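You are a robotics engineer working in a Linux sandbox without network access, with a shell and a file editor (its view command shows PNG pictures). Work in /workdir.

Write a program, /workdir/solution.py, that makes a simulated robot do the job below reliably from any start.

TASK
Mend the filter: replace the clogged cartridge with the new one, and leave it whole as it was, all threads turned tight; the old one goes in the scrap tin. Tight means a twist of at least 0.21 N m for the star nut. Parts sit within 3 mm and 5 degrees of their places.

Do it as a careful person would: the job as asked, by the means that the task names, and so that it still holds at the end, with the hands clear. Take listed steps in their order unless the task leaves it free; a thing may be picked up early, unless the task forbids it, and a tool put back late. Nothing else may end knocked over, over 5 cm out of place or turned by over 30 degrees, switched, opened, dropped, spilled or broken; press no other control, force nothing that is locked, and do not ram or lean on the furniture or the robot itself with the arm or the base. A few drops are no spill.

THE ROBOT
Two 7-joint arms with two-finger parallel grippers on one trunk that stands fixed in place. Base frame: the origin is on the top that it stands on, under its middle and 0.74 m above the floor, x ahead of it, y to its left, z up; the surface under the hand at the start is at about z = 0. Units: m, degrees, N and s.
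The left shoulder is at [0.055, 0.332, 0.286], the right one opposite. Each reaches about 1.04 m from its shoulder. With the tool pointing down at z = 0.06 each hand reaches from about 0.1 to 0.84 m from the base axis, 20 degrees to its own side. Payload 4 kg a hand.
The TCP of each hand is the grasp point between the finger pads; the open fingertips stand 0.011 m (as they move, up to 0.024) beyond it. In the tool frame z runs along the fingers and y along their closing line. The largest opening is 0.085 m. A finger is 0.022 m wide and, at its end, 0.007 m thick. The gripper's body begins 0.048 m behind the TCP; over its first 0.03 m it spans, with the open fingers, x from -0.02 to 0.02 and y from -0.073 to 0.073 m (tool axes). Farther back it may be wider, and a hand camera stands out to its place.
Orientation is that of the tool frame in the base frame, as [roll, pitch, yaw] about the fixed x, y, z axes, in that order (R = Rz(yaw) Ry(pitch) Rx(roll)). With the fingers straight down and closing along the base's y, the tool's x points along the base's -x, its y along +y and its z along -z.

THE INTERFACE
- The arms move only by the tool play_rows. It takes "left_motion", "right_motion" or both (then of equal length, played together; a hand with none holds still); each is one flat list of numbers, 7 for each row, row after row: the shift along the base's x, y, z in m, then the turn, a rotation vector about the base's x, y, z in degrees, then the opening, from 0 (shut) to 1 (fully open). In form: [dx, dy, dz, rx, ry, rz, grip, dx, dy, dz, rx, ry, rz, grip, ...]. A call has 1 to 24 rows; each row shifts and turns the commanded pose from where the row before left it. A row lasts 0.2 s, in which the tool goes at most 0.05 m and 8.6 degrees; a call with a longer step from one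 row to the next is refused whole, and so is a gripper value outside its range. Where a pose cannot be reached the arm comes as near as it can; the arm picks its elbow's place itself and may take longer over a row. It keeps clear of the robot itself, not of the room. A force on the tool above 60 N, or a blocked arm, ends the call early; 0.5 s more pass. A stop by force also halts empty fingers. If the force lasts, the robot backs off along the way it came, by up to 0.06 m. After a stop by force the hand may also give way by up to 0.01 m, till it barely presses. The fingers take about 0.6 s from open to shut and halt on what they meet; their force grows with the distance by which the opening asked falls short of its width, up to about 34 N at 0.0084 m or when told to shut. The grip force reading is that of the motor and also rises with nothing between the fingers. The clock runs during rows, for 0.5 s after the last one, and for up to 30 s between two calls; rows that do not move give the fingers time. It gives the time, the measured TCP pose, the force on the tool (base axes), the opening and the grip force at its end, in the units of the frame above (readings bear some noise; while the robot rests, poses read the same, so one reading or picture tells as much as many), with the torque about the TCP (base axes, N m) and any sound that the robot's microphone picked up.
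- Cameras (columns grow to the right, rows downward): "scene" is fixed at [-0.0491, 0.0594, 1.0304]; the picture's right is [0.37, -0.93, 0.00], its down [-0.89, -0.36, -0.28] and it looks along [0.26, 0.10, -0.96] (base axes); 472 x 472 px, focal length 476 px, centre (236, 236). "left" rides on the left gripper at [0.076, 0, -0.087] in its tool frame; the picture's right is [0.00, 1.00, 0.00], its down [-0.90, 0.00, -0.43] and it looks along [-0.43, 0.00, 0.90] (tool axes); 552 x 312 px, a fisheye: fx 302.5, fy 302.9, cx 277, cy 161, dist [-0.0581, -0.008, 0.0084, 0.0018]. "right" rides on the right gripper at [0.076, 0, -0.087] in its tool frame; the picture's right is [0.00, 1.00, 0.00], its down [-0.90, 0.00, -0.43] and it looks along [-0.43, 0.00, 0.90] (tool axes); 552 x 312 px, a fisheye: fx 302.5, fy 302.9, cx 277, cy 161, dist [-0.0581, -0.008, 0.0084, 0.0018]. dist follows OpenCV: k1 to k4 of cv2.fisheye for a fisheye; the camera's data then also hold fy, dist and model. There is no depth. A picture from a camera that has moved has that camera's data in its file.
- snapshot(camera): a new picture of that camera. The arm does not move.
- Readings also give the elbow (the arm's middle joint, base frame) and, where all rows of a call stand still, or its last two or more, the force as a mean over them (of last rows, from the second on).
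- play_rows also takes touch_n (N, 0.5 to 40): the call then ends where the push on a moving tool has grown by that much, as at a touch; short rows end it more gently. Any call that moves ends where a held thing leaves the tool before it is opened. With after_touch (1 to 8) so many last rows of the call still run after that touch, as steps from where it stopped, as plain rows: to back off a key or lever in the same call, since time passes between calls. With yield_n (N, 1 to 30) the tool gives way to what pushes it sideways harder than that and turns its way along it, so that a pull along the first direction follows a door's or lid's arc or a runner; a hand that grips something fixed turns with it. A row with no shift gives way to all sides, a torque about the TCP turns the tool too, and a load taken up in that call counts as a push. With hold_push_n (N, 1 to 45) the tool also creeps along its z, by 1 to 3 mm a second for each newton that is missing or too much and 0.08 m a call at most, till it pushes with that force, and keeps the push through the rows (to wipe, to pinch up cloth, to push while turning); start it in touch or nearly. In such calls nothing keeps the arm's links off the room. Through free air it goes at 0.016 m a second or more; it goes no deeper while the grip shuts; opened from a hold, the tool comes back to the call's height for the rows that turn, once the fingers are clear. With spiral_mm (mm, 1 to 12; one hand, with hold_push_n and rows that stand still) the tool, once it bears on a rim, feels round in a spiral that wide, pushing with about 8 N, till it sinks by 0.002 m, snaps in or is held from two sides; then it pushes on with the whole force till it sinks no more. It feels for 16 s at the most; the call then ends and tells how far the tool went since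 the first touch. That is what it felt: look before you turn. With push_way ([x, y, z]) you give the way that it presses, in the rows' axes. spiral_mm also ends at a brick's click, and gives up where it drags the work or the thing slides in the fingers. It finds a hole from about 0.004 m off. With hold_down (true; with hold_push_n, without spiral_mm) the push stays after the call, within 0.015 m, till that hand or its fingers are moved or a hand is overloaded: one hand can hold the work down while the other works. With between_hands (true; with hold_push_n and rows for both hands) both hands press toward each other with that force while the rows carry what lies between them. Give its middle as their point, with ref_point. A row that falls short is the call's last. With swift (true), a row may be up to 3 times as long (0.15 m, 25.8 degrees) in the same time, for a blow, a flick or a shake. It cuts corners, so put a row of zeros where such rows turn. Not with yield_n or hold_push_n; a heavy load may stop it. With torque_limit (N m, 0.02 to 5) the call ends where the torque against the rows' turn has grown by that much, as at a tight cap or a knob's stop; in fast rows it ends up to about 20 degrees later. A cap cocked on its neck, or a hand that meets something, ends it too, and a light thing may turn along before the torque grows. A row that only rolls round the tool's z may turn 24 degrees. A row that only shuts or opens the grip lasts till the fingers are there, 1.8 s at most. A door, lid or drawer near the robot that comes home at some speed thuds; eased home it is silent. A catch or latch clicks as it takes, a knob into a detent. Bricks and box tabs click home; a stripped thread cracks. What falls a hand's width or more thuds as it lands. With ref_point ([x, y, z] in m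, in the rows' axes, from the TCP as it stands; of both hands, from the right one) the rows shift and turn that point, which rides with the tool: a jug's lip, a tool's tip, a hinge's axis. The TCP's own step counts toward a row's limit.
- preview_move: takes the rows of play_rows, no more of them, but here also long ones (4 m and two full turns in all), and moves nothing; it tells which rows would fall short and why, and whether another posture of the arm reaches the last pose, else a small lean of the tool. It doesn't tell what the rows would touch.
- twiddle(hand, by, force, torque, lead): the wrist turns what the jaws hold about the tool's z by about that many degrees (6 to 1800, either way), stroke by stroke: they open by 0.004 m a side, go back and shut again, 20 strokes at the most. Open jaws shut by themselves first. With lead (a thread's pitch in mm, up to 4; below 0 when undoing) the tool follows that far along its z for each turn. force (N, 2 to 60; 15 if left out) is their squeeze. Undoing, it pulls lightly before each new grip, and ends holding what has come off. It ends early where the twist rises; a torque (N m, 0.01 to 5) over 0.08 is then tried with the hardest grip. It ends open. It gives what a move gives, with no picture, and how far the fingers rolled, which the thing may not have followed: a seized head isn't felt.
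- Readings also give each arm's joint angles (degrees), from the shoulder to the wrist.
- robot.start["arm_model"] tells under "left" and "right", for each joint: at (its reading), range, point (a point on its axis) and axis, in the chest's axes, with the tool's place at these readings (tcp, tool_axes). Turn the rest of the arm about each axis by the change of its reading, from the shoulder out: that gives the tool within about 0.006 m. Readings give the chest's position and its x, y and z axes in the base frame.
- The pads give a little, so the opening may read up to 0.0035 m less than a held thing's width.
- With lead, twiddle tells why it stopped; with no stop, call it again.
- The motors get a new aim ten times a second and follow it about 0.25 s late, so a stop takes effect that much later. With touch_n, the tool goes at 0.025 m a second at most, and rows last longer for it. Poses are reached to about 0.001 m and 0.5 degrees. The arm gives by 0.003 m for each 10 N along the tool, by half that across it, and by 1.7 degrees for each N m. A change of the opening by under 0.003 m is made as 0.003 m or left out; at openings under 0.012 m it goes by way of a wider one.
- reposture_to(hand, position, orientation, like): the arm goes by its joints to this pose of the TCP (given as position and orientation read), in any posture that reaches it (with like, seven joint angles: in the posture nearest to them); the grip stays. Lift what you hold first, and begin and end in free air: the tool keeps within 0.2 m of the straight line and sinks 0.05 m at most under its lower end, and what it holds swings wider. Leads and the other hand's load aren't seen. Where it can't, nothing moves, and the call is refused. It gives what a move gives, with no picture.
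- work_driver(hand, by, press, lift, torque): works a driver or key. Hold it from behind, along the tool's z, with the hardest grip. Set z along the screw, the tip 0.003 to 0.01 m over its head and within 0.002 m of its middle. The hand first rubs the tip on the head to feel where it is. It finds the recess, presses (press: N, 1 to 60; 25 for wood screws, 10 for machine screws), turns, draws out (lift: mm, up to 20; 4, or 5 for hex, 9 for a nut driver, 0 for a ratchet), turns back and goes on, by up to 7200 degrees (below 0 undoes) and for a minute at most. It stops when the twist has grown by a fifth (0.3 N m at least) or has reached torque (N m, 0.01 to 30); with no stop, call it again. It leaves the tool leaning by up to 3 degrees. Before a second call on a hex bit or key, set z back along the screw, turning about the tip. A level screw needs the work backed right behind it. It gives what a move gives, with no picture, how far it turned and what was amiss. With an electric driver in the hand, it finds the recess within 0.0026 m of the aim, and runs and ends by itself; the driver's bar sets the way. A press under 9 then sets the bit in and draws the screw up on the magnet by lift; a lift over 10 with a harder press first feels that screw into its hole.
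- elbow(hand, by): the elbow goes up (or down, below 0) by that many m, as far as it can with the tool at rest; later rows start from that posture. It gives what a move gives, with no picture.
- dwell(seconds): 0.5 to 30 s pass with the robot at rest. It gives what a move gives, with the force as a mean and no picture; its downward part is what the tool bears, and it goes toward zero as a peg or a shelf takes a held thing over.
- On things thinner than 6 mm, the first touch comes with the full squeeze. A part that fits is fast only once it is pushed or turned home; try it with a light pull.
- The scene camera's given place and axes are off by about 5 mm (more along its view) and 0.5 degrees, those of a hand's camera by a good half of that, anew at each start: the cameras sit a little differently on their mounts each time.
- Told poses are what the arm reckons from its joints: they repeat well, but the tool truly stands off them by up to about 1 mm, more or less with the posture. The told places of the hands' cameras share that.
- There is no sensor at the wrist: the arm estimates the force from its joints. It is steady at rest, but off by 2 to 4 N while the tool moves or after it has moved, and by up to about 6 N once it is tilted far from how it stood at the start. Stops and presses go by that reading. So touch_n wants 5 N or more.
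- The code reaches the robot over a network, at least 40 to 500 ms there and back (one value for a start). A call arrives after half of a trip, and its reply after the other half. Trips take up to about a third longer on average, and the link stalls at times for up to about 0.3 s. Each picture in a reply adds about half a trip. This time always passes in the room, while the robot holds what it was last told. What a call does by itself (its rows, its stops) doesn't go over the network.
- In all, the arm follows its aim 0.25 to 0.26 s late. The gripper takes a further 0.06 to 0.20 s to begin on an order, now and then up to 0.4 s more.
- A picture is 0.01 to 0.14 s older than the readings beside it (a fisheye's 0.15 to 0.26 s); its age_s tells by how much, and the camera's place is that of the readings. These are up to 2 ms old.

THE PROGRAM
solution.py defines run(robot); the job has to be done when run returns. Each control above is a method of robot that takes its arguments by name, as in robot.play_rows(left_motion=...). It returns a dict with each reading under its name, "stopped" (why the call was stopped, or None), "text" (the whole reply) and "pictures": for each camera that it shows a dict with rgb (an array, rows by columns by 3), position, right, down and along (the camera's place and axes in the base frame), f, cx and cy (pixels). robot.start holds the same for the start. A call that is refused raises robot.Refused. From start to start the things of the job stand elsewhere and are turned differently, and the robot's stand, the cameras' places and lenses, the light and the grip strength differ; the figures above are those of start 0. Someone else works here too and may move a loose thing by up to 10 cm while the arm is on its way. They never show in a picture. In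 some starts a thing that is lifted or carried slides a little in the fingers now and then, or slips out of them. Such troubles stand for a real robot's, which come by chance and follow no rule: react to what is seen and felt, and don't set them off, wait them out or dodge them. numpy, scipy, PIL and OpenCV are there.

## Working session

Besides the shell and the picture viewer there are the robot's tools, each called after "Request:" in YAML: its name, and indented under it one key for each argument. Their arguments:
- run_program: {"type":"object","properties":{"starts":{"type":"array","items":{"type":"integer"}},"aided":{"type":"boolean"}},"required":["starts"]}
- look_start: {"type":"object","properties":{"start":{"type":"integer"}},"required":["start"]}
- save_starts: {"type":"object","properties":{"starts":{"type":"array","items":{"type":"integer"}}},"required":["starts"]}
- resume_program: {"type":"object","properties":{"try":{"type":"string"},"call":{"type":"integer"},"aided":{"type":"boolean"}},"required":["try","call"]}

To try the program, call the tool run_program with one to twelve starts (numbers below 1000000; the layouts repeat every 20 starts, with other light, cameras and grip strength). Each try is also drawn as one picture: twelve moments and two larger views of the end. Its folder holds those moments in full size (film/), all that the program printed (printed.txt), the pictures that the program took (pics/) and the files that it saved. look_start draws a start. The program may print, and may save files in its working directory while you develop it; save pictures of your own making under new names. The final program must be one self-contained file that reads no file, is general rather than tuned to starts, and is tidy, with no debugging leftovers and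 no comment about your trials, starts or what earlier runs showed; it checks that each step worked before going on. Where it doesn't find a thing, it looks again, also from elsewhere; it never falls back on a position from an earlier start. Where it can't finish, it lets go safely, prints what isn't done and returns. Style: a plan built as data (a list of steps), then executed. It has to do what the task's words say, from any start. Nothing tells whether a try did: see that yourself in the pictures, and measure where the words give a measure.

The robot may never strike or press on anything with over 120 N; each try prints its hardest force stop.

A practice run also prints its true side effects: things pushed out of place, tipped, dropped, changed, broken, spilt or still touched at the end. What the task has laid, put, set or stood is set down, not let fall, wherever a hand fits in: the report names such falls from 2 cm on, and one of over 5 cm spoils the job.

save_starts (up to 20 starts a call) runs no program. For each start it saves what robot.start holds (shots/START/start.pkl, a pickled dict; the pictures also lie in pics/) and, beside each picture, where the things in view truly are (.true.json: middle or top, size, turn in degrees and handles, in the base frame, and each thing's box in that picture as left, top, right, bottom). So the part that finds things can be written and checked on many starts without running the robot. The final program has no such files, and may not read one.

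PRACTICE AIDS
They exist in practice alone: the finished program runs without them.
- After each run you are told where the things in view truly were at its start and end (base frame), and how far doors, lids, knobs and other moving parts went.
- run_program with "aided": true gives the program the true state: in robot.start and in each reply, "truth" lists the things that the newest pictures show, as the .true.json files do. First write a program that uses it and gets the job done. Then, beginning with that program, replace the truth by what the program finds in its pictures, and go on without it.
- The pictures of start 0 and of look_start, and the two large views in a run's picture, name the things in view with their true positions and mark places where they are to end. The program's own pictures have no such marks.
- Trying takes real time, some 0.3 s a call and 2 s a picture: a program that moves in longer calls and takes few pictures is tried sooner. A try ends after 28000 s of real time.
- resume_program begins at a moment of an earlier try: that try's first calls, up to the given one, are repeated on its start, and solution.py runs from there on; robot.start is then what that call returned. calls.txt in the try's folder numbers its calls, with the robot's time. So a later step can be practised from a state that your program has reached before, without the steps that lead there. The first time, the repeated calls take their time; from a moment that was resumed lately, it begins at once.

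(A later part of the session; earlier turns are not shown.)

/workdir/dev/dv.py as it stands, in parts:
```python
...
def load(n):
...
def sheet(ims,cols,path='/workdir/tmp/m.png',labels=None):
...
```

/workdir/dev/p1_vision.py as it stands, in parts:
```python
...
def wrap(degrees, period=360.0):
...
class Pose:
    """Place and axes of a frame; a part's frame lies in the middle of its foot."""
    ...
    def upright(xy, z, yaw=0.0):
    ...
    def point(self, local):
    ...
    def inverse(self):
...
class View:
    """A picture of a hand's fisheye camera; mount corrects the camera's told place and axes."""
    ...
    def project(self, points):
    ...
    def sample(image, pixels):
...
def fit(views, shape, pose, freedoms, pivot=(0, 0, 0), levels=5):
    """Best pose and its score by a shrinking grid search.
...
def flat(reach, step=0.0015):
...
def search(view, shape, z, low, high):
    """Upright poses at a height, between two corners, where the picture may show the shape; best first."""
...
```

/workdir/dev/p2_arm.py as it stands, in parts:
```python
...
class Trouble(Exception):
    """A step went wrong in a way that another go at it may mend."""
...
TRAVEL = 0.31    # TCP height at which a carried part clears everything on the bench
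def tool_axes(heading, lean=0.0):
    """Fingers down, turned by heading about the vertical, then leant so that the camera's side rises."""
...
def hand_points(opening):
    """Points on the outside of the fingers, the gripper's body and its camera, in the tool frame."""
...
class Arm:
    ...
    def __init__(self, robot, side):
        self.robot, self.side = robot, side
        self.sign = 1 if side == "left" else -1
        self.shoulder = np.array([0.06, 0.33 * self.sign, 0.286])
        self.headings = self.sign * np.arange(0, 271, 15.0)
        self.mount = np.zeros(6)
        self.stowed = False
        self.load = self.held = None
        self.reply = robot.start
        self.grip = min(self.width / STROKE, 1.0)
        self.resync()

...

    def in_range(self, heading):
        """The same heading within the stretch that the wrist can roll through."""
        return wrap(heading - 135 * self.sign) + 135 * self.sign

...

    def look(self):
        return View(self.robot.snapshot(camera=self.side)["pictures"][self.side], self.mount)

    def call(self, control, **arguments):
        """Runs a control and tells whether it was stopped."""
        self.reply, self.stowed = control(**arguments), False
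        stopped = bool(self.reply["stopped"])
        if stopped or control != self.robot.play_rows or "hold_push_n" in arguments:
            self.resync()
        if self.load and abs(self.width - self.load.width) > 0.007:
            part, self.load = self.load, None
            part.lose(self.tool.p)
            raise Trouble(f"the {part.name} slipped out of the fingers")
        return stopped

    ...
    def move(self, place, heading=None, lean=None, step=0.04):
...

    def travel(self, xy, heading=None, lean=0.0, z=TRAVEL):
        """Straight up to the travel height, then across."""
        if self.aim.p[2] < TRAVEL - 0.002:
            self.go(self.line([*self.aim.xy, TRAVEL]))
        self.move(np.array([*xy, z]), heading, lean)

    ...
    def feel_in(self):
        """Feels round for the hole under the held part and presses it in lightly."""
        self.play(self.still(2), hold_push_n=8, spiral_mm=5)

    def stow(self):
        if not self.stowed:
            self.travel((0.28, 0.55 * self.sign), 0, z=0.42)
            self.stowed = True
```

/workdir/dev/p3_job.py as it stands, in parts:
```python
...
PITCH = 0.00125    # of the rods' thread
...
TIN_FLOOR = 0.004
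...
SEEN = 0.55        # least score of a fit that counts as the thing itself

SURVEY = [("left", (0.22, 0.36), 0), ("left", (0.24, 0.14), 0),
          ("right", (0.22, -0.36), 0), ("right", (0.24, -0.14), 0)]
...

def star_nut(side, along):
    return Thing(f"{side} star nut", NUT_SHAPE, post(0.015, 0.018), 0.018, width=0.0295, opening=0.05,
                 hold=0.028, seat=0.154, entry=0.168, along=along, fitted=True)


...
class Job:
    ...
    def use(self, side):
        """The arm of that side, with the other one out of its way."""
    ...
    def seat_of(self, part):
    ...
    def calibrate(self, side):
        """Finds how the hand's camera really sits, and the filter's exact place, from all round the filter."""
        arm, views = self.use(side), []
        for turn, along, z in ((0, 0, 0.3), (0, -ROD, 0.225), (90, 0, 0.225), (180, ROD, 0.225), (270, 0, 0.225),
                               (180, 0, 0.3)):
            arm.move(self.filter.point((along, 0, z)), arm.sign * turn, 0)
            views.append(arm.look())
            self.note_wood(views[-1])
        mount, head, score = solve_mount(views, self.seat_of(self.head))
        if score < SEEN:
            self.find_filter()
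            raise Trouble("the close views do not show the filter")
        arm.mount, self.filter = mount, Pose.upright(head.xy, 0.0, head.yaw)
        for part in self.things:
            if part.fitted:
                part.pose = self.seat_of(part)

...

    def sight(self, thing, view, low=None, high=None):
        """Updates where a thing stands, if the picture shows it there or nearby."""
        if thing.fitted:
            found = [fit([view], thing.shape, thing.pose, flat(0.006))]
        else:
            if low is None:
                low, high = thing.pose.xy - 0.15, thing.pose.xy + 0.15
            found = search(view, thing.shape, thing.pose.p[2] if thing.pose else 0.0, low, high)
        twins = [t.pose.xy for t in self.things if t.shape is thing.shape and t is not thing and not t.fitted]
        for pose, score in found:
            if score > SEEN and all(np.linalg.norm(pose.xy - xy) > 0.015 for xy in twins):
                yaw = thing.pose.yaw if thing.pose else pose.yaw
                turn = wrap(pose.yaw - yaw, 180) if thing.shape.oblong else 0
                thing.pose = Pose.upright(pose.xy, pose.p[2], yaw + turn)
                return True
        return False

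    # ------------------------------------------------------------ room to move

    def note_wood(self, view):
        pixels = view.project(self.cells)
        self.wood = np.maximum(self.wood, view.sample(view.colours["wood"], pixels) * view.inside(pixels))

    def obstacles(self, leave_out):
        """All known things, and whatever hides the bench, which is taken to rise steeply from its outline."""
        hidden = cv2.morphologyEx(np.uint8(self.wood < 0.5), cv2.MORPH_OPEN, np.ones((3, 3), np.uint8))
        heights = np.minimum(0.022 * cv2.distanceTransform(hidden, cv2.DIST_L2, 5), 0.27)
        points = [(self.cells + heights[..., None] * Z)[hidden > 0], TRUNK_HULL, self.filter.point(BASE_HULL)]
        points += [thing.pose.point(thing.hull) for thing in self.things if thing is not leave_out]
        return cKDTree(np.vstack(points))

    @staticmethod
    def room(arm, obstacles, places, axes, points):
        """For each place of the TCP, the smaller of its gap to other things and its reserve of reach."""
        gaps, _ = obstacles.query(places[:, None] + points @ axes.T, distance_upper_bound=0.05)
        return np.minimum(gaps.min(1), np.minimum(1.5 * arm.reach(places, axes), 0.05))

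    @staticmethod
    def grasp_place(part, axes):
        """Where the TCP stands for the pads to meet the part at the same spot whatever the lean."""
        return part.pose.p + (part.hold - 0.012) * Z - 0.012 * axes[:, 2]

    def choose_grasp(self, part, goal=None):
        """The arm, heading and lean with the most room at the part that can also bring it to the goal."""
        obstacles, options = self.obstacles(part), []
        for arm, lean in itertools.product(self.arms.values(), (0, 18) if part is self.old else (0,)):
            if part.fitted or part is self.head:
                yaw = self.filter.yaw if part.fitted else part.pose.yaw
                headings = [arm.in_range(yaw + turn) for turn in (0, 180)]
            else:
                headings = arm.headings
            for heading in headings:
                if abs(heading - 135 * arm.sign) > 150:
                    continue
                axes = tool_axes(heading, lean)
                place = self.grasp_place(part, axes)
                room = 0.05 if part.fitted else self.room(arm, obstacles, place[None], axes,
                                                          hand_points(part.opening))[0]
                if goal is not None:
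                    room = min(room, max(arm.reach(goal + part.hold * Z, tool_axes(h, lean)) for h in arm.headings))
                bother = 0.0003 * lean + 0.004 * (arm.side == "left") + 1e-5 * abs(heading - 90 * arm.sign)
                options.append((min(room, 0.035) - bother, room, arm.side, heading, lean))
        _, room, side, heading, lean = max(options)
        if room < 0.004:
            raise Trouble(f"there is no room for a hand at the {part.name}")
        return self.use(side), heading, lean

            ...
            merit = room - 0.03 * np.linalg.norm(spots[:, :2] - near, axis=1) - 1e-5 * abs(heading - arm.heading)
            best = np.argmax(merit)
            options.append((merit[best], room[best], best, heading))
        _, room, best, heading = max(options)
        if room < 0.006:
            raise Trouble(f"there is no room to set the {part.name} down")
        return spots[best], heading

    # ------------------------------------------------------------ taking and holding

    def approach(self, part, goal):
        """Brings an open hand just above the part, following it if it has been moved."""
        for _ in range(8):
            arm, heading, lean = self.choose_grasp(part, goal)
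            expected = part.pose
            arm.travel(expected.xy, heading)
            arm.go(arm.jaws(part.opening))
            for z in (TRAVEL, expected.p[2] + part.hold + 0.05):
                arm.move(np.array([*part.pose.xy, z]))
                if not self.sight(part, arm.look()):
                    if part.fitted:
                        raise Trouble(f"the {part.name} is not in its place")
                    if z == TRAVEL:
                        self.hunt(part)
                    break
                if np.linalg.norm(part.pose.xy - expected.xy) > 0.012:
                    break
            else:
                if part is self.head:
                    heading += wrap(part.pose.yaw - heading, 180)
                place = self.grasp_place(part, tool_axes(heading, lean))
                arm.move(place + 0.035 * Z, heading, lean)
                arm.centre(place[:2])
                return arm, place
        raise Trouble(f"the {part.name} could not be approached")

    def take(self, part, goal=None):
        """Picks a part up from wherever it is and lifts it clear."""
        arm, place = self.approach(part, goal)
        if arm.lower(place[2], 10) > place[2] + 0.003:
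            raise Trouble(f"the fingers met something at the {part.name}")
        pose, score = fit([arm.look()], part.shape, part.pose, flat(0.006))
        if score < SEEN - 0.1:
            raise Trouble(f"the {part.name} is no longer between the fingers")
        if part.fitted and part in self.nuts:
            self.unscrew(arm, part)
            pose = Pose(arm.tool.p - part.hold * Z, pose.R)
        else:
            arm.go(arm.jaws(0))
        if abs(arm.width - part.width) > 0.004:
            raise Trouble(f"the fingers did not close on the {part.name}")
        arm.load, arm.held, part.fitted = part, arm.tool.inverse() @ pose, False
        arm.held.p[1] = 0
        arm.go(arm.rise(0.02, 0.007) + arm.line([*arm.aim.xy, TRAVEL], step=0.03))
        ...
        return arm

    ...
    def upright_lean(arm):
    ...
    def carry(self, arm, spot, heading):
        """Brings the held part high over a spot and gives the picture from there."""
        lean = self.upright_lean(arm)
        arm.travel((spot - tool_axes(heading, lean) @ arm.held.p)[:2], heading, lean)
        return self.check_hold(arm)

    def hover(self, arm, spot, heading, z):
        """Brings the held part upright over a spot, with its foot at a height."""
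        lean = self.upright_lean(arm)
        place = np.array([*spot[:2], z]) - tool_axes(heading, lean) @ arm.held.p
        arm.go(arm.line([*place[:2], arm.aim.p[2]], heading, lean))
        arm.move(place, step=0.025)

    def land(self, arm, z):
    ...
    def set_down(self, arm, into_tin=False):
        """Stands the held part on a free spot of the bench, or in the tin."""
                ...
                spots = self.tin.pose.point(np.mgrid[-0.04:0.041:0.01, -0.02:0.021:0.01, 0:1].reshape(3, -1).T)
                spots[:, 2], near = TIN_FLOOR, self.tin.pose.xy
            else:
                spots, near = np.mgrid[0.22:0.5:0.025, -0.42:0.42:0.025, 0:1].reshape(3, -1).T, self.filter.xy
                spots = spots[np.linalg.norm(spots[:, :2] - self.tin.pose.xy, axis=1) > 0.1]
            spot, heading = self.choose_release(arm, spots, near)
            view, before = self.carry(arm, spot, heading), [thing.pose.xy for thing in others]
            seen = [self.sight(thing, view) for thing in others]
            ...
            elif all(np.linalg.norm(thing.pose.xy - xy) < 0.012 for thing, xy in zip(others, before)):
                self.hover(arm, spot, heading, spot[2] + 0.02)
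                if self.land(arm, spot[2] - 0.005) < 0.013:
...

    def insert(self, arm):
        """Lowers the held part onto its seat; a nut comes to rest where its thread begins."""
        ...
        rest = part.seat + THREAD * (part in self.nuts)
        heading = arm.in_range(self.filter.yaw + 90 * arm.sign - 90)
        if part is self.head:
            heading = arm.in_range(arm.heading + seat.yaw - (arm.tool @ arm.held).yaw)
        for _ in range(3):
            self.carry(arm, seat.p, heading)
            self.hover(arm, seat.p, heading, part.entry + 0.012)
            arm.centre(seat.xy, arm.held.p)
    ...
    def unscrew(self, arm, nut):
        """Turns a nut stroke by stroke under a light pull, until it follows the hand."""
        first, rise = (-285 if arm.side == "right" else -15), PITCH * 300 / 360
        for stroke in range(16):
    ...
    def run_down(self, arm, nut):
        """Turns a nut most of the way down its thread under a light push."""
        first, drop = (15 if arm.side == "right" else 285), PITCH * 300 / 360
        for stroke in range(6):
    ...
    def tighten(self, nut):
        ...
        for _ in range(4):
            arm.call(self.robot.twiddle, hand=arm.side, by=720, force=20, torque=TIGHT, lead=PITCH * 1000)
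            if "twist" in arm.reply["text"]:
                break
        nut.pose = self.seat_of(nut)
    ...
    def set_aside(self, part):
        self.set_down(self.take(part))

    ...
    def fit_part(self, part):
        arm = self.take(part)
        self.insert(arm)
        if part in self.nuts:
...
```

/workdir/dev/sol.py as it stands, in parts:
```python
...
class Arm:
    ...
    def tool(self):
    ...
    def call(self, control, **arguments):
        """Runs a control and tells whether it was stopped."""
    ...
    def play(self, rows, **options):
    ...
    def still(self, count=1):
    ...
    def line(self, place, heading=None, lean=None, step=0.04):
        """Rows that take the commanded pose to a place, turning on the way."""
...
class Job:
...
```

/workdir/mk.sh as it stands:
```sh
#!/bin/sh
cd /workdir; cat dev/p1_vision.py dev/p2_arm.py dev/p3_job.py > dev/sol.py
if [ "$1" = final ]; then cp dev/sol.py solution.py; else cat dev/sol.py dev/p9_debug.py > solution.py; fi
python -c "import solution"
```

View /workdir/runs/012_start33/film.png

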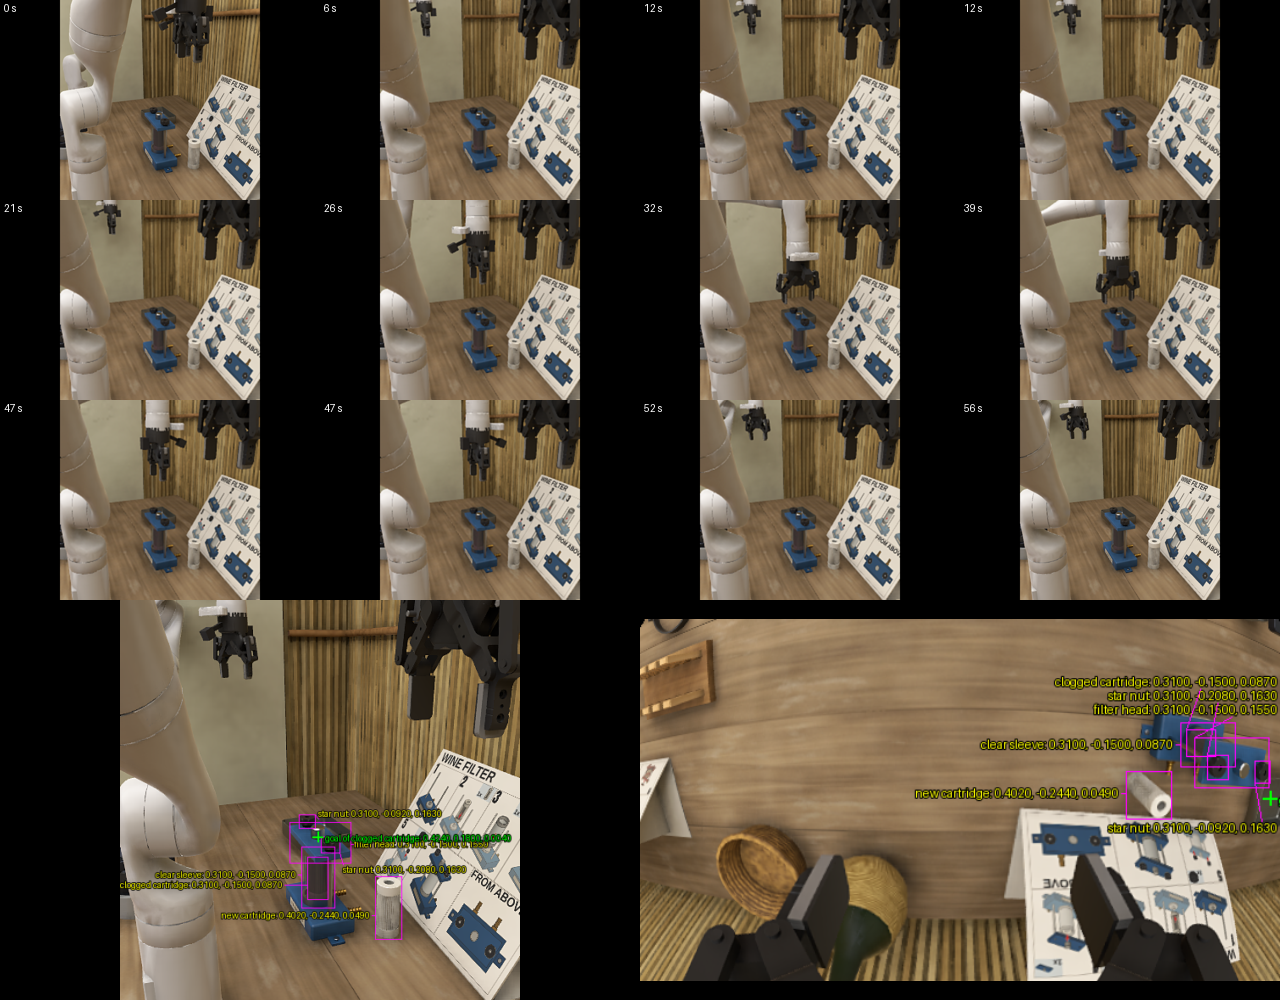

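```bash
cd /workdir; cat > tmp/a.py <<'E'
import sys; sys.path.insert(0,'dev')
from dv import *
ims=[];lab=[]
for n in ('012_start33','012_start34','012_start32','011_start24'):
    L=load(n)
    for i in (0,2 if '012' in n else 1):
        l=L[i]; v=View(l['pic'],np.zeros(6))
        G=np.mgrid[0:0.9:0.003,-0.1:0.95:0.003,0:1][...,0].transpose(1,2,0)
        if i: G[...,1]-=0.85
        im=v.sample(l['pic']['rgb'],v.project(G)).copy()
        for k in np.arange(-0.9,0.91,0.1):
            j=np.argmin(abs(G[0,:,1]-k)); im[::4,j]=255; cv2.putText(im,'%.1f'%k,(j-10,295),1,0.7,(255,255,0)) if 0<j<349 else 0
        for k in np.arange(0,0.9,0.1): im[int(k/0.003),::4]=255
        ims.append(im); lab.append(n)
sheet(ims,4,labels=lab)
E
python tmp/a.py
```

```text
(no output)
```

View /workdir/tmp/m.png

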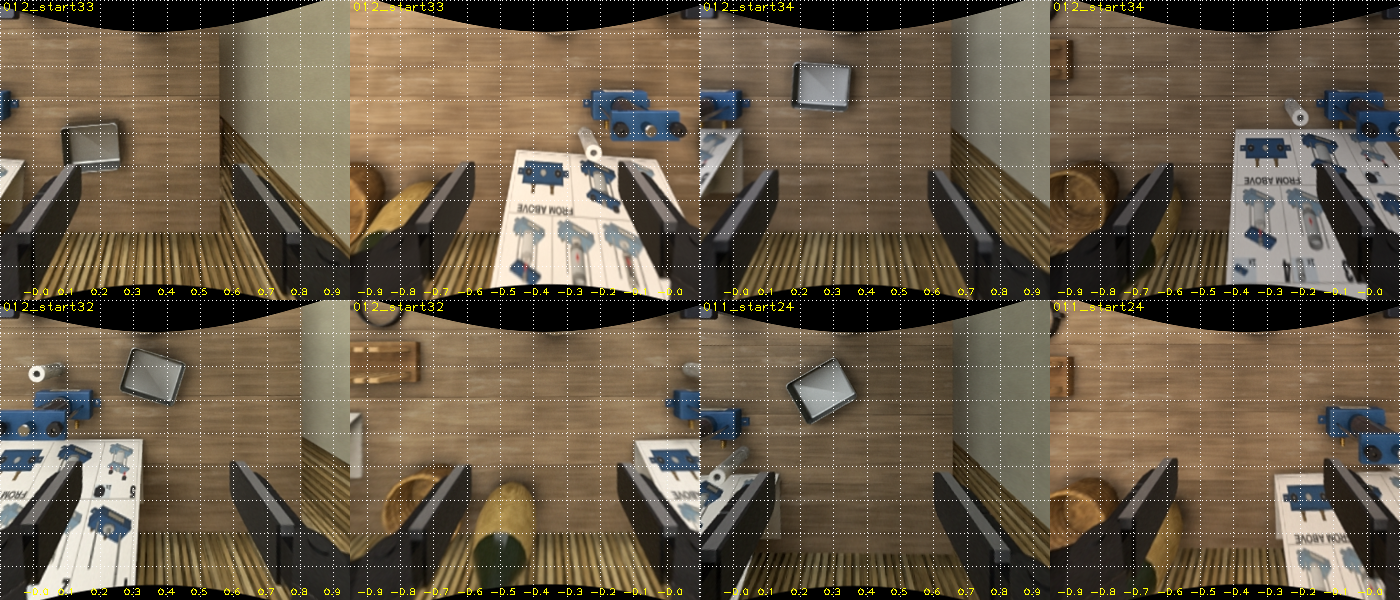

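```bash
cd /workdir; cat > dev/t1.py <<'E'

def run(robot):
    F=open('log.txt','w'); J=Job(robot)
    def show(a,tag=''):
        r=a.reply; print(a.side[0],np.round(a.aim.p,2),round(a.heading),'err %.1f'%(1000*np.linalg.norm(a.tool.p-a.aim.p)),'q',[round(x) for x in r[a.side+'_joint angles']],'elb',np.round(r[a.side+'_elbow'],2),'t',r['time_s'],tag,r['stopped'] or '',r['text'].split('time_s')[0][:150].replace('\n',' ') if np.linalg.norm(a.tool.p-a.aim.p)>0.003 else '',file=F)
    def go(a,p,h):
        a.play(a.line(p,h,0)+a.still()); show(a)
    L,R=J.arms['left'],J.arms['right']; show(L); show(R)
    go(R,(0.28,-0.5,0.42),0)
    for h in (0,-30,-60,0,60,120,180,240,300,240,180,120,60,0): go(L,(0.31,0.1,0.26),h)
    for h in (90,180,270,180,90,0): go(L,(0.31,-0.15,0.26),h)
    for h in (0,90,180,270,180,90): go(L,(0.28,0.40,0.31),h)
    L.call(robot.elbow,hand='left',by=0.3); show(L,'elbow')
    go(L,(0.25,0.42,0.42),90)
    for h in (0,-90,-180,-270,-180,-90,0): go(R,(0.31,0.1,0.26),h)
    for p in ((0.40,0.15,0.31),(0.445,0.2,0.31),(0.445,0.23,0.31),(0.445,0.23,0.2),(0.31,-0.2,0.31)): go(R,p,-150)
    for h in (-270,-180,-90,0): go(R,(0.31,-0.2,0.22),h)
    F.close()
E
cat dev/sol.py dev/t1.py > solution.py
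```

```text
(no output)
```

Request:
run_program:
  starts: [32]

```text
start 32: the program ran to its end; ended at 149 s after 46 calls; force stops 0; side effects: none; picture: runs/013_start32/film.png
truly, at the start (base frame, m): new cartridge middle [0.209, 0.073, 0.049], turned 171.0 degrees; clear sleeve middle [0.31, 0.1, 0.087], turned -90.0 degrees; filter head middle [0.31, 0.1, 0.155], turned -90.0 degrees; star nut middle [0.31, 0.158, 0.163], turned -90.0 degrees; star nut middle [0.31, 0.042, 0.163], turned -90.0 degrees; clogged cartridge middle [0.31, 0.1, 0.087], turned -90.0 degrees; flt scrap top [0.227, 0.355, 0.004], turned -107.0 degrees; wine filter leaflet middle [0.516, 0.116, 0.133], turned -90.0 degrees; scrap tin middle [0.227, 0.355, 0.02], turned -107.0 degrees
truly, at the end (base frame, m): new cartridge middle [0.209, 0.073, 0.049], turned 171.0 degrees; clear sleeve middle [0.31, 0.1, 0.087], turned -90.0 degrees; filter head middle [0.31, 0.1, 0.155], turned -90.0 degrees; star nut middle [0.31, 0.158, 0.163], turned -90.0 degrees; star nut middle [0.31, 0.042, 0.163], turned -90.0 degrees; clogged cartridge middle [0.31, 0.1, 0.087], turned -90.0 degrees; flt scrap top [0.227, 0.355, 0.004], turned -107.0 degrees; wine filter leaflet middle [0.516, 0.116, 0.133], turned -90.0 degrees; straw wine flask middle [0.59, -0.46, 0.158], turned 120.0 degrees; scrap tin middle [0.227, 0.355, 0.02], turned -107.0 degrees
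```

```bash
cd /workdir; cat runs/013_start32/log.txt
```

```text
l [0.39 0.49 0.39] 0 err 0.0 q [-4, 7, 27, 84, -3, 90, -149] elb [0.11 0.34 0.7 ] t 0.0   
r [ 0.38 -0.01  0.35] 0 err 0.0 q [45, 19, 0, 76, 0, 86, 135] elb [ 0.16 -0.24  0.68] t 0.0   
r [ 0.28 -0.5   0.42] 0 err 0.0 q [66, -32, 58, 92, 27, 105, 176] elb [-0.02 -0.53  0.65] t 3.7   
l [0.31 0.1  0.26] 0 err 0.0 q [101, 51, 114, 109, -46, 95, -161] elb [0.01 0.   0.54] t 9.1   
l [0.31 0.1  0.26] -30 err 0.0 q [104, 44, 108, 109, -42, 88, -138] elb [0.   0.04 0.58] t 11.0   
l [0.31 0.1  0.26] 300 err 0.0 q [106, 37, 102, 109, -36, 82, -115] elb [0.   0.08 0.62] t 13.0   
l [0.31 0.1  0.26] 0 err 0.0 q [74, 8, 35, 109, -4, 65, 143] elb [0.08 0.27 0.7 ] t 22.7   
l [0.31 0.1  0.26] 60 err 0.0 q [80, 8, 44, 109, -6, 66, 86] elb [0.08 0.27 0.7 ] t 25.3   
l [0.31 0.1  0.26] 120 err 0.0 q [90, 10, 55, 109, -9, 66, 28] elb [0.07 0.25 0.7 ] t 27.8   
l [0.31 0.1  0.26] 180 err 0.0 q [98, 12, 66, 109, -12, 66, -27] elb [0.06 0.24 0.7 ] t 30.4   
l [0.31 0.1  0.26] 240 err 0.0 q [107, 20, 85, 109, -22, 70, -75] elb [0.03 0.18 0.68] t 33.1   
l [0.31 0.1  0.26] 300 err 0.0 q [107, 35, 101, 109, -35, 80, -117] elb [-0.    0.09  0.62] t 35.8   
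l [0.31 0.1  0.26] 240 err 0.0 q [106, 21, 84, 109, -22, 71, -74] elb [0.03 0.18 0.68] t 38.5   
l [0.31 0.1  0.26] 180 err 0.0 q [98, 12, 66, 109, -12, 66, -27] elb [0.06 0.24 0.7 ] t 41.1   
l [0.31 0.1  0.26] 120 err 0.0 q [88, 10, 53, 109, -8, 66, 28] elb [0.07 0.26 0.7 ] t 43.9   
l [0.31 0.1  0.26] 60 err 0.0 q [80, 8, 44, 109, -7, 65, 86] elb [0.08 0.27 0.7 ] t 46.4   
l [0.31 0.1  0.26] 0 err 0.0 q [74, 8, 37, 109, -5, 65, 144] elb [0.08 0.27 0.7 ] t 49.2   
l [ 0.31 -0.15  0.26] 90 err 0.0 q [87, 39, 49, 70, -29, 84, 48] elb [0.08 0.06 0.61] t 52.7   
l [ 0.31 -0.15  0.26] 180 err 0.0 q [94, 46, 69, 70, -42, 90, -32] elb [0.05 0.02 0.57] t 56.1   
l [ 0.31 -0.15  0.26] 270 err 0.0 q [97, 54, 86, 70, -55, 99, -115] elb [ 0.03 -0.01  0.53] t 59.6   
l [ 0.31 -0.15  0.26] 180 err 0.0 q [94, 46, 69, 70, -42, 90, -32] elb [0.05 0.02 0.57] t 63.2   
l [ 0.31 -0.15  0.26] 90 err 0.0 q [87, 39, 49, 70, -29, 83, 48] elb [0.08 0.06 0.61] t 66.5   
l [ 0.31 -0.15  0.26] 0 err 0.0 q [78, 35, 28, 69, -16, 79, 129] elb [0.12 0.09 0.63] t 69.9   
l [0.28 0.4  0.31] 0 err 0.0 q [69, -30, 54, 116, 24, 84, 158] elb [-0.01  0.52  0.65] t 74.0   
l [0.28 0.4  0.31] 90 err 0.0 q [38, -16, 42, 116, 11, 77, 90] elb [-0.02  0.4   0.69] t 77.5   
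l [0.28 0.4  0.31] 180 err 0.0 q [16, -12, 26, 116, 6, 76, 9] elb [-0.02  0.36  0.7 ] t 80.9   
l [0.28 0.4  0.31] 270 err 0.0 q [-1, -11, 13, 115, 3, 75, -76] elb [-0.02  0.33  0.7 ] t 84.5   
l [0.28 0.4  0.31] 180 err 0.0 q [15, -12, 26, 116, 6, 75, 9] elb [-0.02  0.36  0.7 ] t 88.0   
l [0.28 0.4  0.31] 90 err 0.0 q [38, -16, 42, 116, 11, 77, 90] elb [-0.03  0.41  0.69] t 91.4   
l [0.28 0.4  0.31] 90 err 0.0 q [23, -13, 32, 116, 8, 76, 96] elb [-0.02  0.37  0.7 ] t 93.0 elbow  
l [0.25 0.42 0.42] 90 err 0.0 q [22, -19, 30, 98, 10, 98, 97] elb [-0.06  0.39  0.68] t 94.5   
r [0.31 0.1  0.26] 0 err 0.0 q [77, 29, 28, 79, -14, 75, 132] elb [ 0.11 -0.13  0.65] t 98.7   
r [0.31 0.1  0.26] -90 err 0.0 q [89, 33, 50, 80, -26, 78, 52] elb [ 0.07 -0.1   0.64] t 102.3   
r [0.31 0.1  0.26] -180 err 0.0 q [98, 42, 73, 80, -40, 86, -26] elb [ 0.03 -0.04  0.59] t 105.7   
r [0.31 0.1  0.26] -270 err 0.0 q [100, 53, 92, 81, -54, 97, -107] elb [0.01 0.01 0.53] t 109.2   
r [0.31 0.1  0.26] -180 err 0.0 q [98, 42, 73, 80, -40, 86, -27] elb [ 0.03 -0.04  0.6 ] t 112.9   
r [0.31 0.1  0.26] -90 err 0.0 q [89, 33, 51, 80, -26, 79, 52] elb [ 0.07 -0.09  0.63] t 116.2   
r [0.31 0.1  0.26] 0 err 0.0 q [78, 29, 30, 80, -14, 75, 133] elb [ 0.11 -0.13  0.65] t 119.8   
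r [0.4  0.15 0.31] -150 err 0.0 q [75, 47, 59, 48, -40, 100, -5] elb [ 0.15 -0.03  0.57] t 125.0   
r [0.45 0.2  0.31] -150 err 0.0 q [55, 62, 66, 2, -65, 117, -23] elb [ 0.28 -0.03  0.48] t 127.3   
r [0.44 0.2  0.31] -150 err 0.0 q [56, 62, 66, 2, -65, 117, -24] elb [ 0.28 -0.03  0.48] t 128.6   
r [0.45 0.23 0.2 ] -150 err 0.0 q [68, 66, 67, 28, -59, 101, -11] elb [0.22 0.02 0.45] t 130.6   
r [ 0.31 -0.2   0.31] -150 err 0.0 q [114, 24, 117, 110, -22, 82, 39] elb [ 0.   -0.16  0.67] t 134.2   
r [ 0.31 -0.2   0.22] -270 err 0.0 q [86, 59, 123, 122, -47, 97, -41] elb [0.1  0.03 0.49] t 138.6   
r [ 0.31 -0.2   0.22] -180 err 0.0 q [98, 37, 108, 123, -36, 74, 26] elb [ 0.04 -0.07  0.62] t 142.1   
r [ 0.31 -0.2   0.22] -90 err 0.0 q [105, 11, 90, 123, -14, 58, 82] elb [ 0.05 -0.24  0.7 ] t 145.4   
r [ 0.31 -0.2   0.22] 0 err 0.0 q [90, 3, 68, 123, -4, 56, 160] elb [ 0.07 -0.3   0.71] t 149.0   
```

```bash
cd /workdir; python - <<'E'
def sub(path,pairs):
    s=open(path).read()
    for a,b in pairs:
        assert s.count(a)==1,(a,s.count(a)); s=s.replace(a,b)
    open(path,'w').write(s)
def between(path,a,b,new):
    s=open(path).read(); i=s.index(a); j=s.index(b,i); open(path,'w').write(s[:i]+new+s[j:])
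A='dev/p2_arm.py'; J='dev/p3_job.py'
sub(A,[("        self.headings = self.sign * np.arange(0, 271, 15.0)\n","")])
between(A,'    def in_range','    def look','''    def mid_heading(self, places):
        """The heading at which the wrist is in the middle of its roll: the camera faces the shoulder."""
        way = np.asarray(places)[..., :2] - self.shoulder[:2]
        return np.degrees(np.arctan2(way[..., 1], way[..., 0])) + 180 * self.sign

    def wound(self, heading, places):
        """How far from the middle of its roll the wrist is at a heading."""
        return wrap(heading - self.mid_heading(places))

    def resync(self):
        self.aim = self.tool
        y_axis, up = self.aim.R[:, 1], self.aim.R[2]
        rough = self.mid_heading(self.aim.p) - self.sign * self.reply[f"{self.side}_joint angles"][6]
        self.heading = rough + wrap(np.degrees(np.arctan2(-y_axis[0], y_axis[1])) - rough)
        self.lean = np.degrees(np.arctan2(up[0], -up[2]))

    def reach(self, places, heading, lean):
        """The reserve of reach at TCP places and high above them; below 0 where the arm cannot go."""
        low = np.linalg.norm(places - 0.309 * tool_axes(heading, lean)[:, 2] - self.shoulder, axis=-1)
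        high = np.linalg.norm(places * [1, 1, 0] + (TRAVEL + 0.309) * Z - self.shoulder, axis=-1)
        reserve = np.minimum(low - 0.243, 0.725 - np.maximum(low, high))
        return np.where(abs(self.wound(heading, places)) < 156, reserve, -1)

''')
sub(A,[('''        if stopped or control != self.robot.play_rows or "hold_push_n" in arguments:
''','''        if stopped:
'''),
('''    def travel(self, xy, heading=None, lean=0.0, z=TRAVEL):
        """Straight up to the travel height, then across."""
''','''    def travel(self, xy, heading, z=TRAVEL):
        """Straight up to the travel height, then across with the tool upright."""
'''),
("self.move(np.array([*xy, z]), heading, lean)","self.move(np.array([*xy, z]), self.mid_heading(xy) + self.wound(heading, xy), 0)"),
("hold_push_n=8, spiral_mm=5)\n","hold_push_n=8, spiral_mm=5, push_way=[0, 0, -1])\n        self.resync()\n"),
('''            self.travel((0.28, 0.55 * self.sign), 0, z=0.42)
''','''            xy = (0.27, 0.46 * self.sign)
            self.travel(xy, self.mid_heading(xy), z=0.42)
''')])
between(J,'SURVEY = [','def star_nut','''HEADINGS = np.arange(0, 360, 30.0)
SURVEY = [("left", (0.33, 0.28), 270), ("left", (0.24, 0.14), 0),
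          ("right", (0.33, -0.28), -270), ("right", (0.24, -0.14), 0)]
SECOND_LOOKS = [("right", (0.4, -0.15), 180), ("right", (0.33, -0.05), -90), ("right", (0.33, -0.25), 90),
                ("left", (0.4, 0.15), 180), ("left", (0.33, 0.05), 90), ("left", (0.33, 0.25), 90)]


''')
sub(J,[("            arm.move(self.filter.point((along, 0, z)), arm.sign * turn, 0)\n",
"""            place = self.filter.point((along, 0, z))
            arm.move(place, arm.mid_heading(place) + arm.wound(arm.sign * turn, place), 0)
""")])
between(J,'    def sight(','    # ------------------------------------------------------------ room','''    def sight(self, thing, view, low=None, high=None):
        """Updates where a thing stands, if the picture shows it there or on open bench nearby."""
        last = thing.pose
        if thing.fitted:
            found = [fit([view], thing.shape, last, flat(0.006))]
        else:
            if low is None:
                low, high = last.xy - 0.15, last.xy + 0.15
            found = search(view, thing.shape, last.p[2] if last else 0.0, low, high)
        for pose, score in found:
            if last is None or np.linalg.norm(pose.xy - last.xy) < 0.012:
                sure = score > SEEN
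            else:
                sure = score > SEEN + 0.05 and self.could_stand(thing, pose.xy)
            if sure:
                yaw = last.yaw if last else pose.yaw
                thing.pose = Pose.upright(pose.xy, pose.p[2], yaw + wrap(pose.yaw - yaw, 180) * thing.shape.oblong)
                return True
        return False

    def could_stand(self, thing, xy):
        """Whether a place is bare bench as far as is known, so that no picture or twin passes for the thing."""
        cell = np.argmin(np.linalg.norm(self.cells[..., :2] - xy, axis=2))
        on_filter = (abs(self.filter.inverse().point([*xy, 0])[:2]) < [0.08, 0.04]).all()
        twin = any(other.shape is thing.shape and other is not thing and np.linalg.norm(other.pose.xy - xy) < 0.015
                   for other in self.things)
        return self.wood.flat[cell] > 0.5 and not on_filter and not twin

''')
between(J,'    @staticmethod\n    def room','    @staticmethod\n    def grasp_place','''    @staticmethod
    def room(arm, obstacles, places, heading, lean, points):
        """For each place of the TCP, the smaller of its gap to other things and its reserve of reach."""
        gaps, _ = obstacles.query(places[:, None] + points @ tool_axes(heading, lean).T, distance_upper_bound=0.05)
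        return np.minimum(gaps.min(1), np.minimum(1.5 * arm.reach(places, heading, lean), 0.05))

''')
between(J,'    def choose_grasp','    # ------------------------------------------------------------ taking','''    def choose_grasp(self, part, goal):
        """The arm, heading and lean with the most room at the part that can also bring it to the goal."""
        obstacles, options = self.obstacles(part), []
        headings = HEADINGS
        if part.fitted or part is self.head:
            headings = (self.filter if part.fitted else part.pose).yaw + np.array([0, 180])
        for arm, lean, heading in itertools.product(self.arms.values(), (0, -15), headings):
            place = self.grasp_place(part, tool_axes(heading, lean))
            if part.fitted:
                room = arm.reach(place, heading, lean)
            else:
                room = self.room(arm, obstacles, place[None], heading, lean, hand_points(part.opening))[0]
            room = min(room, max(1.5 * arm.reach(goal + part.hold * Z, turned, lean) for turned in HEADINGS))
            bother = 0.012 * bool(lean) + 0.004 * (arm.side == "left") + 2e-5 * abs(arm.wound(heading, place))
            options.append((min(room, 0.035) - bother, room, arm.side, heading, lean))
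        _, room, side, heading, lean = max(options)
        if room < 0.004:
            raise Trouble(f"there is no room for a hand at the {part.name}")
        return self.use(side), heading, lean

    def choose_release(self, arm, spots, cost):
        """The spot and heading with the most room for the held part and the opening hand."""
        part, lean = arm.load, self.upright_lean(arm)
        obstacles, options = self.obstacles(part), []
        points = np.vstack([hand_points(part.opening), arm.held.point(part.hull[::3])])
        for heading in HEADINGS:
            places = spots - tool_axes(heading, lean) @ arm.held.p
            room = self.room(arm, obstacles, places, heading, lean, points)
            merit = room - cost - 2e-5 * abs(arm.wound(heading, places))
            best = np.argmax(merit)
            options.append((merit[best], room[best], best, heading))
        _, room, best, heading = max(options)
        if room < 0.006:
            raise Trouble(f"there is no room to set the {part.name} down")
        return spots[best], heading

''')
sub(J,[('''                if part is self.head:
                    heading += wrap(part.pose.yaw - heading, 180)
''','''                heading = arm.heading + wrap(part.pose.yaw - heading, 180) * (part is self.head)
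'''),
("def take(self, part, goal=None):","def take(self, part, goal):"),
('''        lean = self.upright_lean(arm)
        arm.travel((spot - tool_axes(heading, lean) @ arm.held.p)[:2], heading, lean)
''','''        arm.travel(spot[:2], heading)
'''),
('''    def hover(self, arm, spot, heading, z):
        """Brings the held part upright over a spot, with its foot at a height."""
        lean = self.upright_lean(arm)
        place = np.array([*spot[:2], z]) - tool_axes(heading, lean) @ arm.held.p
        arm.go(arm.line([*place[:2], arm.aim.p[2]], heading, lean))
        arm.move(place, step=0.025)
''','''    def hover(self, arm, spot, z):
        """Brings the held part upright over a spot, with its foot at a height."""
        lean = self.upright_lean(arm)
        place = np.array([*spot[:2], z]) - tool_axes(arm.heading, lean) @ arm.held.p
        arm.go(arm.line([*place[:2], arm.aim.p[2]], lean=lean))
        arm.move(place, step=0.025)
'''),
('''                spots[:, 2], near = TIN_FLOOR, self.tin.pose.xy
''','''                spots[:, 2] = TIN_FLOOR
                cost = 0.05 * np.linalg.norm(spots - self.tin.pose.p, axis=1)
'''),
('''                spots, near = np.mgrid[0.22:0.5:0.025, -0.42:0.42:0.025, 0:1].reshape(3, -1).T, self.filter.xy
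                spots = spots[np.linalg.norm(spots[:, :2] - self.tin.pose.xy, axis=1) > 0.1]
            spot, heading = self.choose_release(arm, spots, near)
''','''                spots = np.mgrid[0.22:0.5:0.025, -0.42:0.42:0.025, 0:1].reshape(3, -1).T
                spots = spots[np.linalg.norm(spots - self.tin.pose.p, axis=1) > 0.1]
                cost = 0.03 * np.linalg.norm(spots - self.filter.p, axis=1)
            spot, heading = self.choose_release(arm, spots, cost)
'''),
("self.hover(arm, spot, heading, spot[2] + 0.02)","self.hover(arm, spot, spot[2] + 0.02)"),
('''        heading = arm.in_range(self.filter.yaw + 90 * arm.sign - 90)
        if part is self.head:
            heading = arm.in_range(arm.heading + seat.yaw - (arm.tool @ arm.held).yaw)
''','''        heading = self.filter.yaw + 180 * (arm.side == "right")
        if part is self.head:
            heading = arm.heading + seat.yaw - (arm.tool @ arm.held).yaw
'''),
("self.hover(arm, seat.p, heading, part.entry + 0.012)","self.hover(arm, seat.p, part.entry + 0.012)"),
('''first, rise = (-285 if arm.side == "right" else -15), PITCH * 300 / 360''','''first, rise = arm.mid_heading(nut.pose.p) - 150 - 8 * arm.sign, PITCH * 300 / 360'''),
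('''first, drop = (15 if arm.side == "right" else 285), PITCH * 300 / 360''','''first, drop = arm.mid_heading(nut.pose.p) + 150 - 8 * arm.sign, PITCH * 300 / 360
        arm.go(arm.line(arm.aim.p + 0.003 * Z, lean=0))'''),
('''lead=PITCH * 1000)
''','''lead=PITCH * 1000)
            arm.resync()
'''),
("self.set_down(self.take(part))","self.set_down(self.take(part, self.seat_of(part).p))"),
("        arm = self.take(part)\n","        arm = self.take(part, self.seat_of(part).p)\n"),
])
E
./mk.sh
```

```text
(no output)
```

Request:
run_program:
  starts: [32,33,35,36]
  aided: true

```text
start 32: the program ran to its end; ended at 614 s after 265 calls; force stops 0; side effects: flt nut0 is still touched; picture: runs/014_start32/film.png
truly, at the start (base frame, m): new cartridge middle [0.209, 0.073, 0.049], turned 171.0 degrees; clear sleeve middle [0.31, 0.1, 0.087], turned -90.0 degrees; filter head middle [0.31, 0.1, 0.155], turned -90.0 degrees; star nut middle [0.31, 0.158, 0.163], turned -90.0 degrees; star nut middle [0.31, 0.042, 0.163], turned -90.0 degrees; clogged cartridge middle [0.31, 0.1, 0.087], turned -90.0 degrees; flt scrap top [0.227, 0.355, 0.004], turned -107.0 degrees; wine filter leaflet middle [0.516, 0.116, 0.133], turned -90.0 degrees; scrap tin middle [0.227, 0.355, 0.02], turned -107.0 degrees
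truly, at the end (base frame, m): new cartridge middle [0.209, 0.073, 0.049], turned 171.0 degrees; clear sleeve middle [0.31, 0.1, 0.087], turned -90.0 degrees; filter head middle [0.31, 0.1, 0.156], turned -90.0 degrees; star nut middle [0.297, -0.093, 0.027], turned -41.0 degrees; star nut middle [0.294, -0.092, 0.009], turned -31.0 degrees; clogged cartridge middle [0.31, 0.1, 0.087], turned -90.0 degrees; flt scrap top [0.227, 0.355, 0.004], turned -107.0 degrees; wine filter leaflet middle [0.516, 0.116, 0.133], turned -90.0 degrees; scrap tin middle [0.227, 0.355, 0.02], turned -107.0 degrees
take the left star nut off: the left star nut could not be set down
take the left star nut off: the left star nut could not be set down
take the left star nut off: the left star nut could not be set down
take the left star nut off: the left star nut could not be set down
take the left star nut off: the left star nut could not be set down
Not done: take the left star nut off; take the head off; take the sleeve off; put the clogged cartridge in the scrap tin; fit the new cartridge; fit the sleeve; fit the head; fit the left star nut; fit the right star nut; tighten the right star nut; tighten the left star nut; tighten the right star nut; tighten the left star nut; take the hands clear

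start 33: the program ran to its end; ended at 1002 s after 434 calls; force stops 0; side effects: none; picture: runs/014_start33/film.png
truly, at the start (base frame, m): new cartridge middle [0.402, -0.244, 0.049], turned 107.0 degrees; clear sleeve middle [0.31, -0.15, 0.087], turned -90.0 degrees; filter head middle [0.31, -0.15, 0.155], turned -90.0 degrees; star nut middle [0.31, -0.092, 0.163], turned -90.0 degrees; star nut middle [0.31, -0.208, 0.163], turned -90.0 degrees; clogged cartridge middle [0.31, -0.15, 0.087], turned -90.0 degrees; flt scrap top [0.424, 0.18, 0.004], turned -85.0 degrees; wine filter leaflet middle [0.56, -0.248, 0.133], turned -94.0 degrees; scrap tin middle [0.424, 0.18, 0.02], turned -85.0 degrees
truly, at the end (base frame, m): new cartridge middle [0.31, -0.149, 0.087], turned -132.0 degrees; clear sleeve middle [0.31, -0.15, 0.087], turned -120.0 degrees; filter head middle [0.311, -0.151, 0.156], turned -90.0 degrees; star nut middle [0.31, -0.092, 0.164], turned -112.0 degrees; star nut middle [0.31, -0.208, 0.163], turned -33.0 degrees; clogged cartridge middle [0.427, 0.178, 0.053], turned -30.0 degrees; flt scrap top [0.424, 0.18, 0.004], turned -85.0 degrees
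fit the left star nut: the left star nut could not be approached
The filter is mended.

start 35: the program ran to its end; ended at 947 s after 397 calls; force stops 0; side effects: none; picture: runs/014_start35/film.png
truly, at the start (base frame, m): new cartridge middle [0.472, -0.251, 0.049], turned 127.0 degrees; clear sleeve middle [0.31, -0.05, 0.087], turned -90.0 degrees; filter head middle [0.31, -0.05, 0.155], turned -90.0 degrees; star nut middle [0.31, 0.008, 0.163], turned -90.0 degrees; star nut middle [0.31, -0.108, 0.163], turned -90.0 degrees; clogged cartridge middle [0.31, -0.05, 0.087], turned -90.0 degrees; flt scrap top [0.269, 0.126, 0.004], turned -78.0 degrees; wine filter leaflet middle [0.567, 0.067, 0.133], turned -85.0 degrees; scrap tin middle [0.269, 0.126, 0.02], turned -78.0 degrees
truly, at the end (base frame, m): new cartridge middle [0.31, -0.05, 0.087], turned -144.0 degrees; clear sleeve middle [0.31, -0.05, 0.087], turned -61.0 degrees; filter head middle [0.311, -0.051, 0.156], turned -90.0 degrees; star nut middle [0.31, 0.008, 0.164], turned 1.0 degrees; star nut middle [0.31, -0.108, 0.163], turned 17.0 degrees; clogged cartridge middle [0.27, 0.128, 0.053], turned -95.0 degrees; flt scrap top [0.269, 0.126, 0.004], turned -78.0 degrees; scrap tin middle [0.269, 0.126, 0.02], turned -78.0 degrees; wine filter leaflet middle [0.567, 0.067, 0.133], turned -85.0 degrees
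fit the sleeve: the sleeve slipped out of the fingers
fit the sleeve: the sleeve slipped out of the fingers
tighten the left star nut: the right arm fell short of its aim
tighten the left star nut: the right arm fell short of its aim
tighten the left star nut: the right arm fell short of its aim
tighten the left star nut: the right arm fell short of its aim
tighten the left star nut: the right arm fell short of its aim
Not done: tighten the left star nut; tighten the right star nut; tighten the left star nut; take the hands clear

start 36: the program ran to its end; ended at 908 s after 545 calls; force stops 0; side effects: none; picture: runs/014_start36/film.png
truly, at the start (base frame, m): new cartridge middle [0.261, -0.103, 0.049], turned 85.0 degrees; clear sleeve middle [0.36, 0.0, 0.087], turned -90.0 degrees; filter head middle [0.36, 0.0, 0.155], turned -90.0 degrees; star nut middle [0.36, 0.058, 0.163], turned -90.0 degrees; star nut middle [0.36, -0.058, 0.163], turned -90.0 degrees; clogged cartridge middle [0.36, 0.0, 0.087], turned -90.0 degrees; flt scrap top [0.466, 0.311, 0.004], turned -62.0 degrees; scrap tin middle [0.466, 0.311, 0.02], turned -62.0 degrees; wine filter leaflet middle [0.559, -0.049, 0.133], turned -78.0 degrees
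truly, at the end (base frame, m): new cartridge middle [0.36, 0.0, 0.087], turned 115.0 degrees; clear sleeve middle [0.36, 0.0, 0.087], turned -60.0 degrees; filter head middle [0.36, 0.0, 0.156], turned -90.0 degrees; star nut middle [0.245, 0.156, 0.009], turned 33.0 degrees; star nut middle [0.371, 0.179, 0.009], turned 14.0 degrees; clogged cartridge middle [0.466, 0.316, 0.053], turned 0.0 degrees; flt scrap top [0.466, 0.311, 0.004], turned -62.0 degrees; scrap tin middle [0.466, 0.311, 0.02], turned -62.0 degrees; wine filter leaflet middle [0.559, -0.049, 0.133], turned -78.0 degrees
fit the left star nut: the left star nut could not be approached
fit the left star nut: the left star nut could not be approached
fit the left star nut: the left star nut could not be approached
fit the left star nut: the left star nut could not be approached
fit the left star nut: the left star nut could not be approached
Not done: fit the left star nut; fit the right star nut; tighten the right star nut; tighten the left star nut; tighten the right star nut; tighten the left star nut; take the hands clear
```

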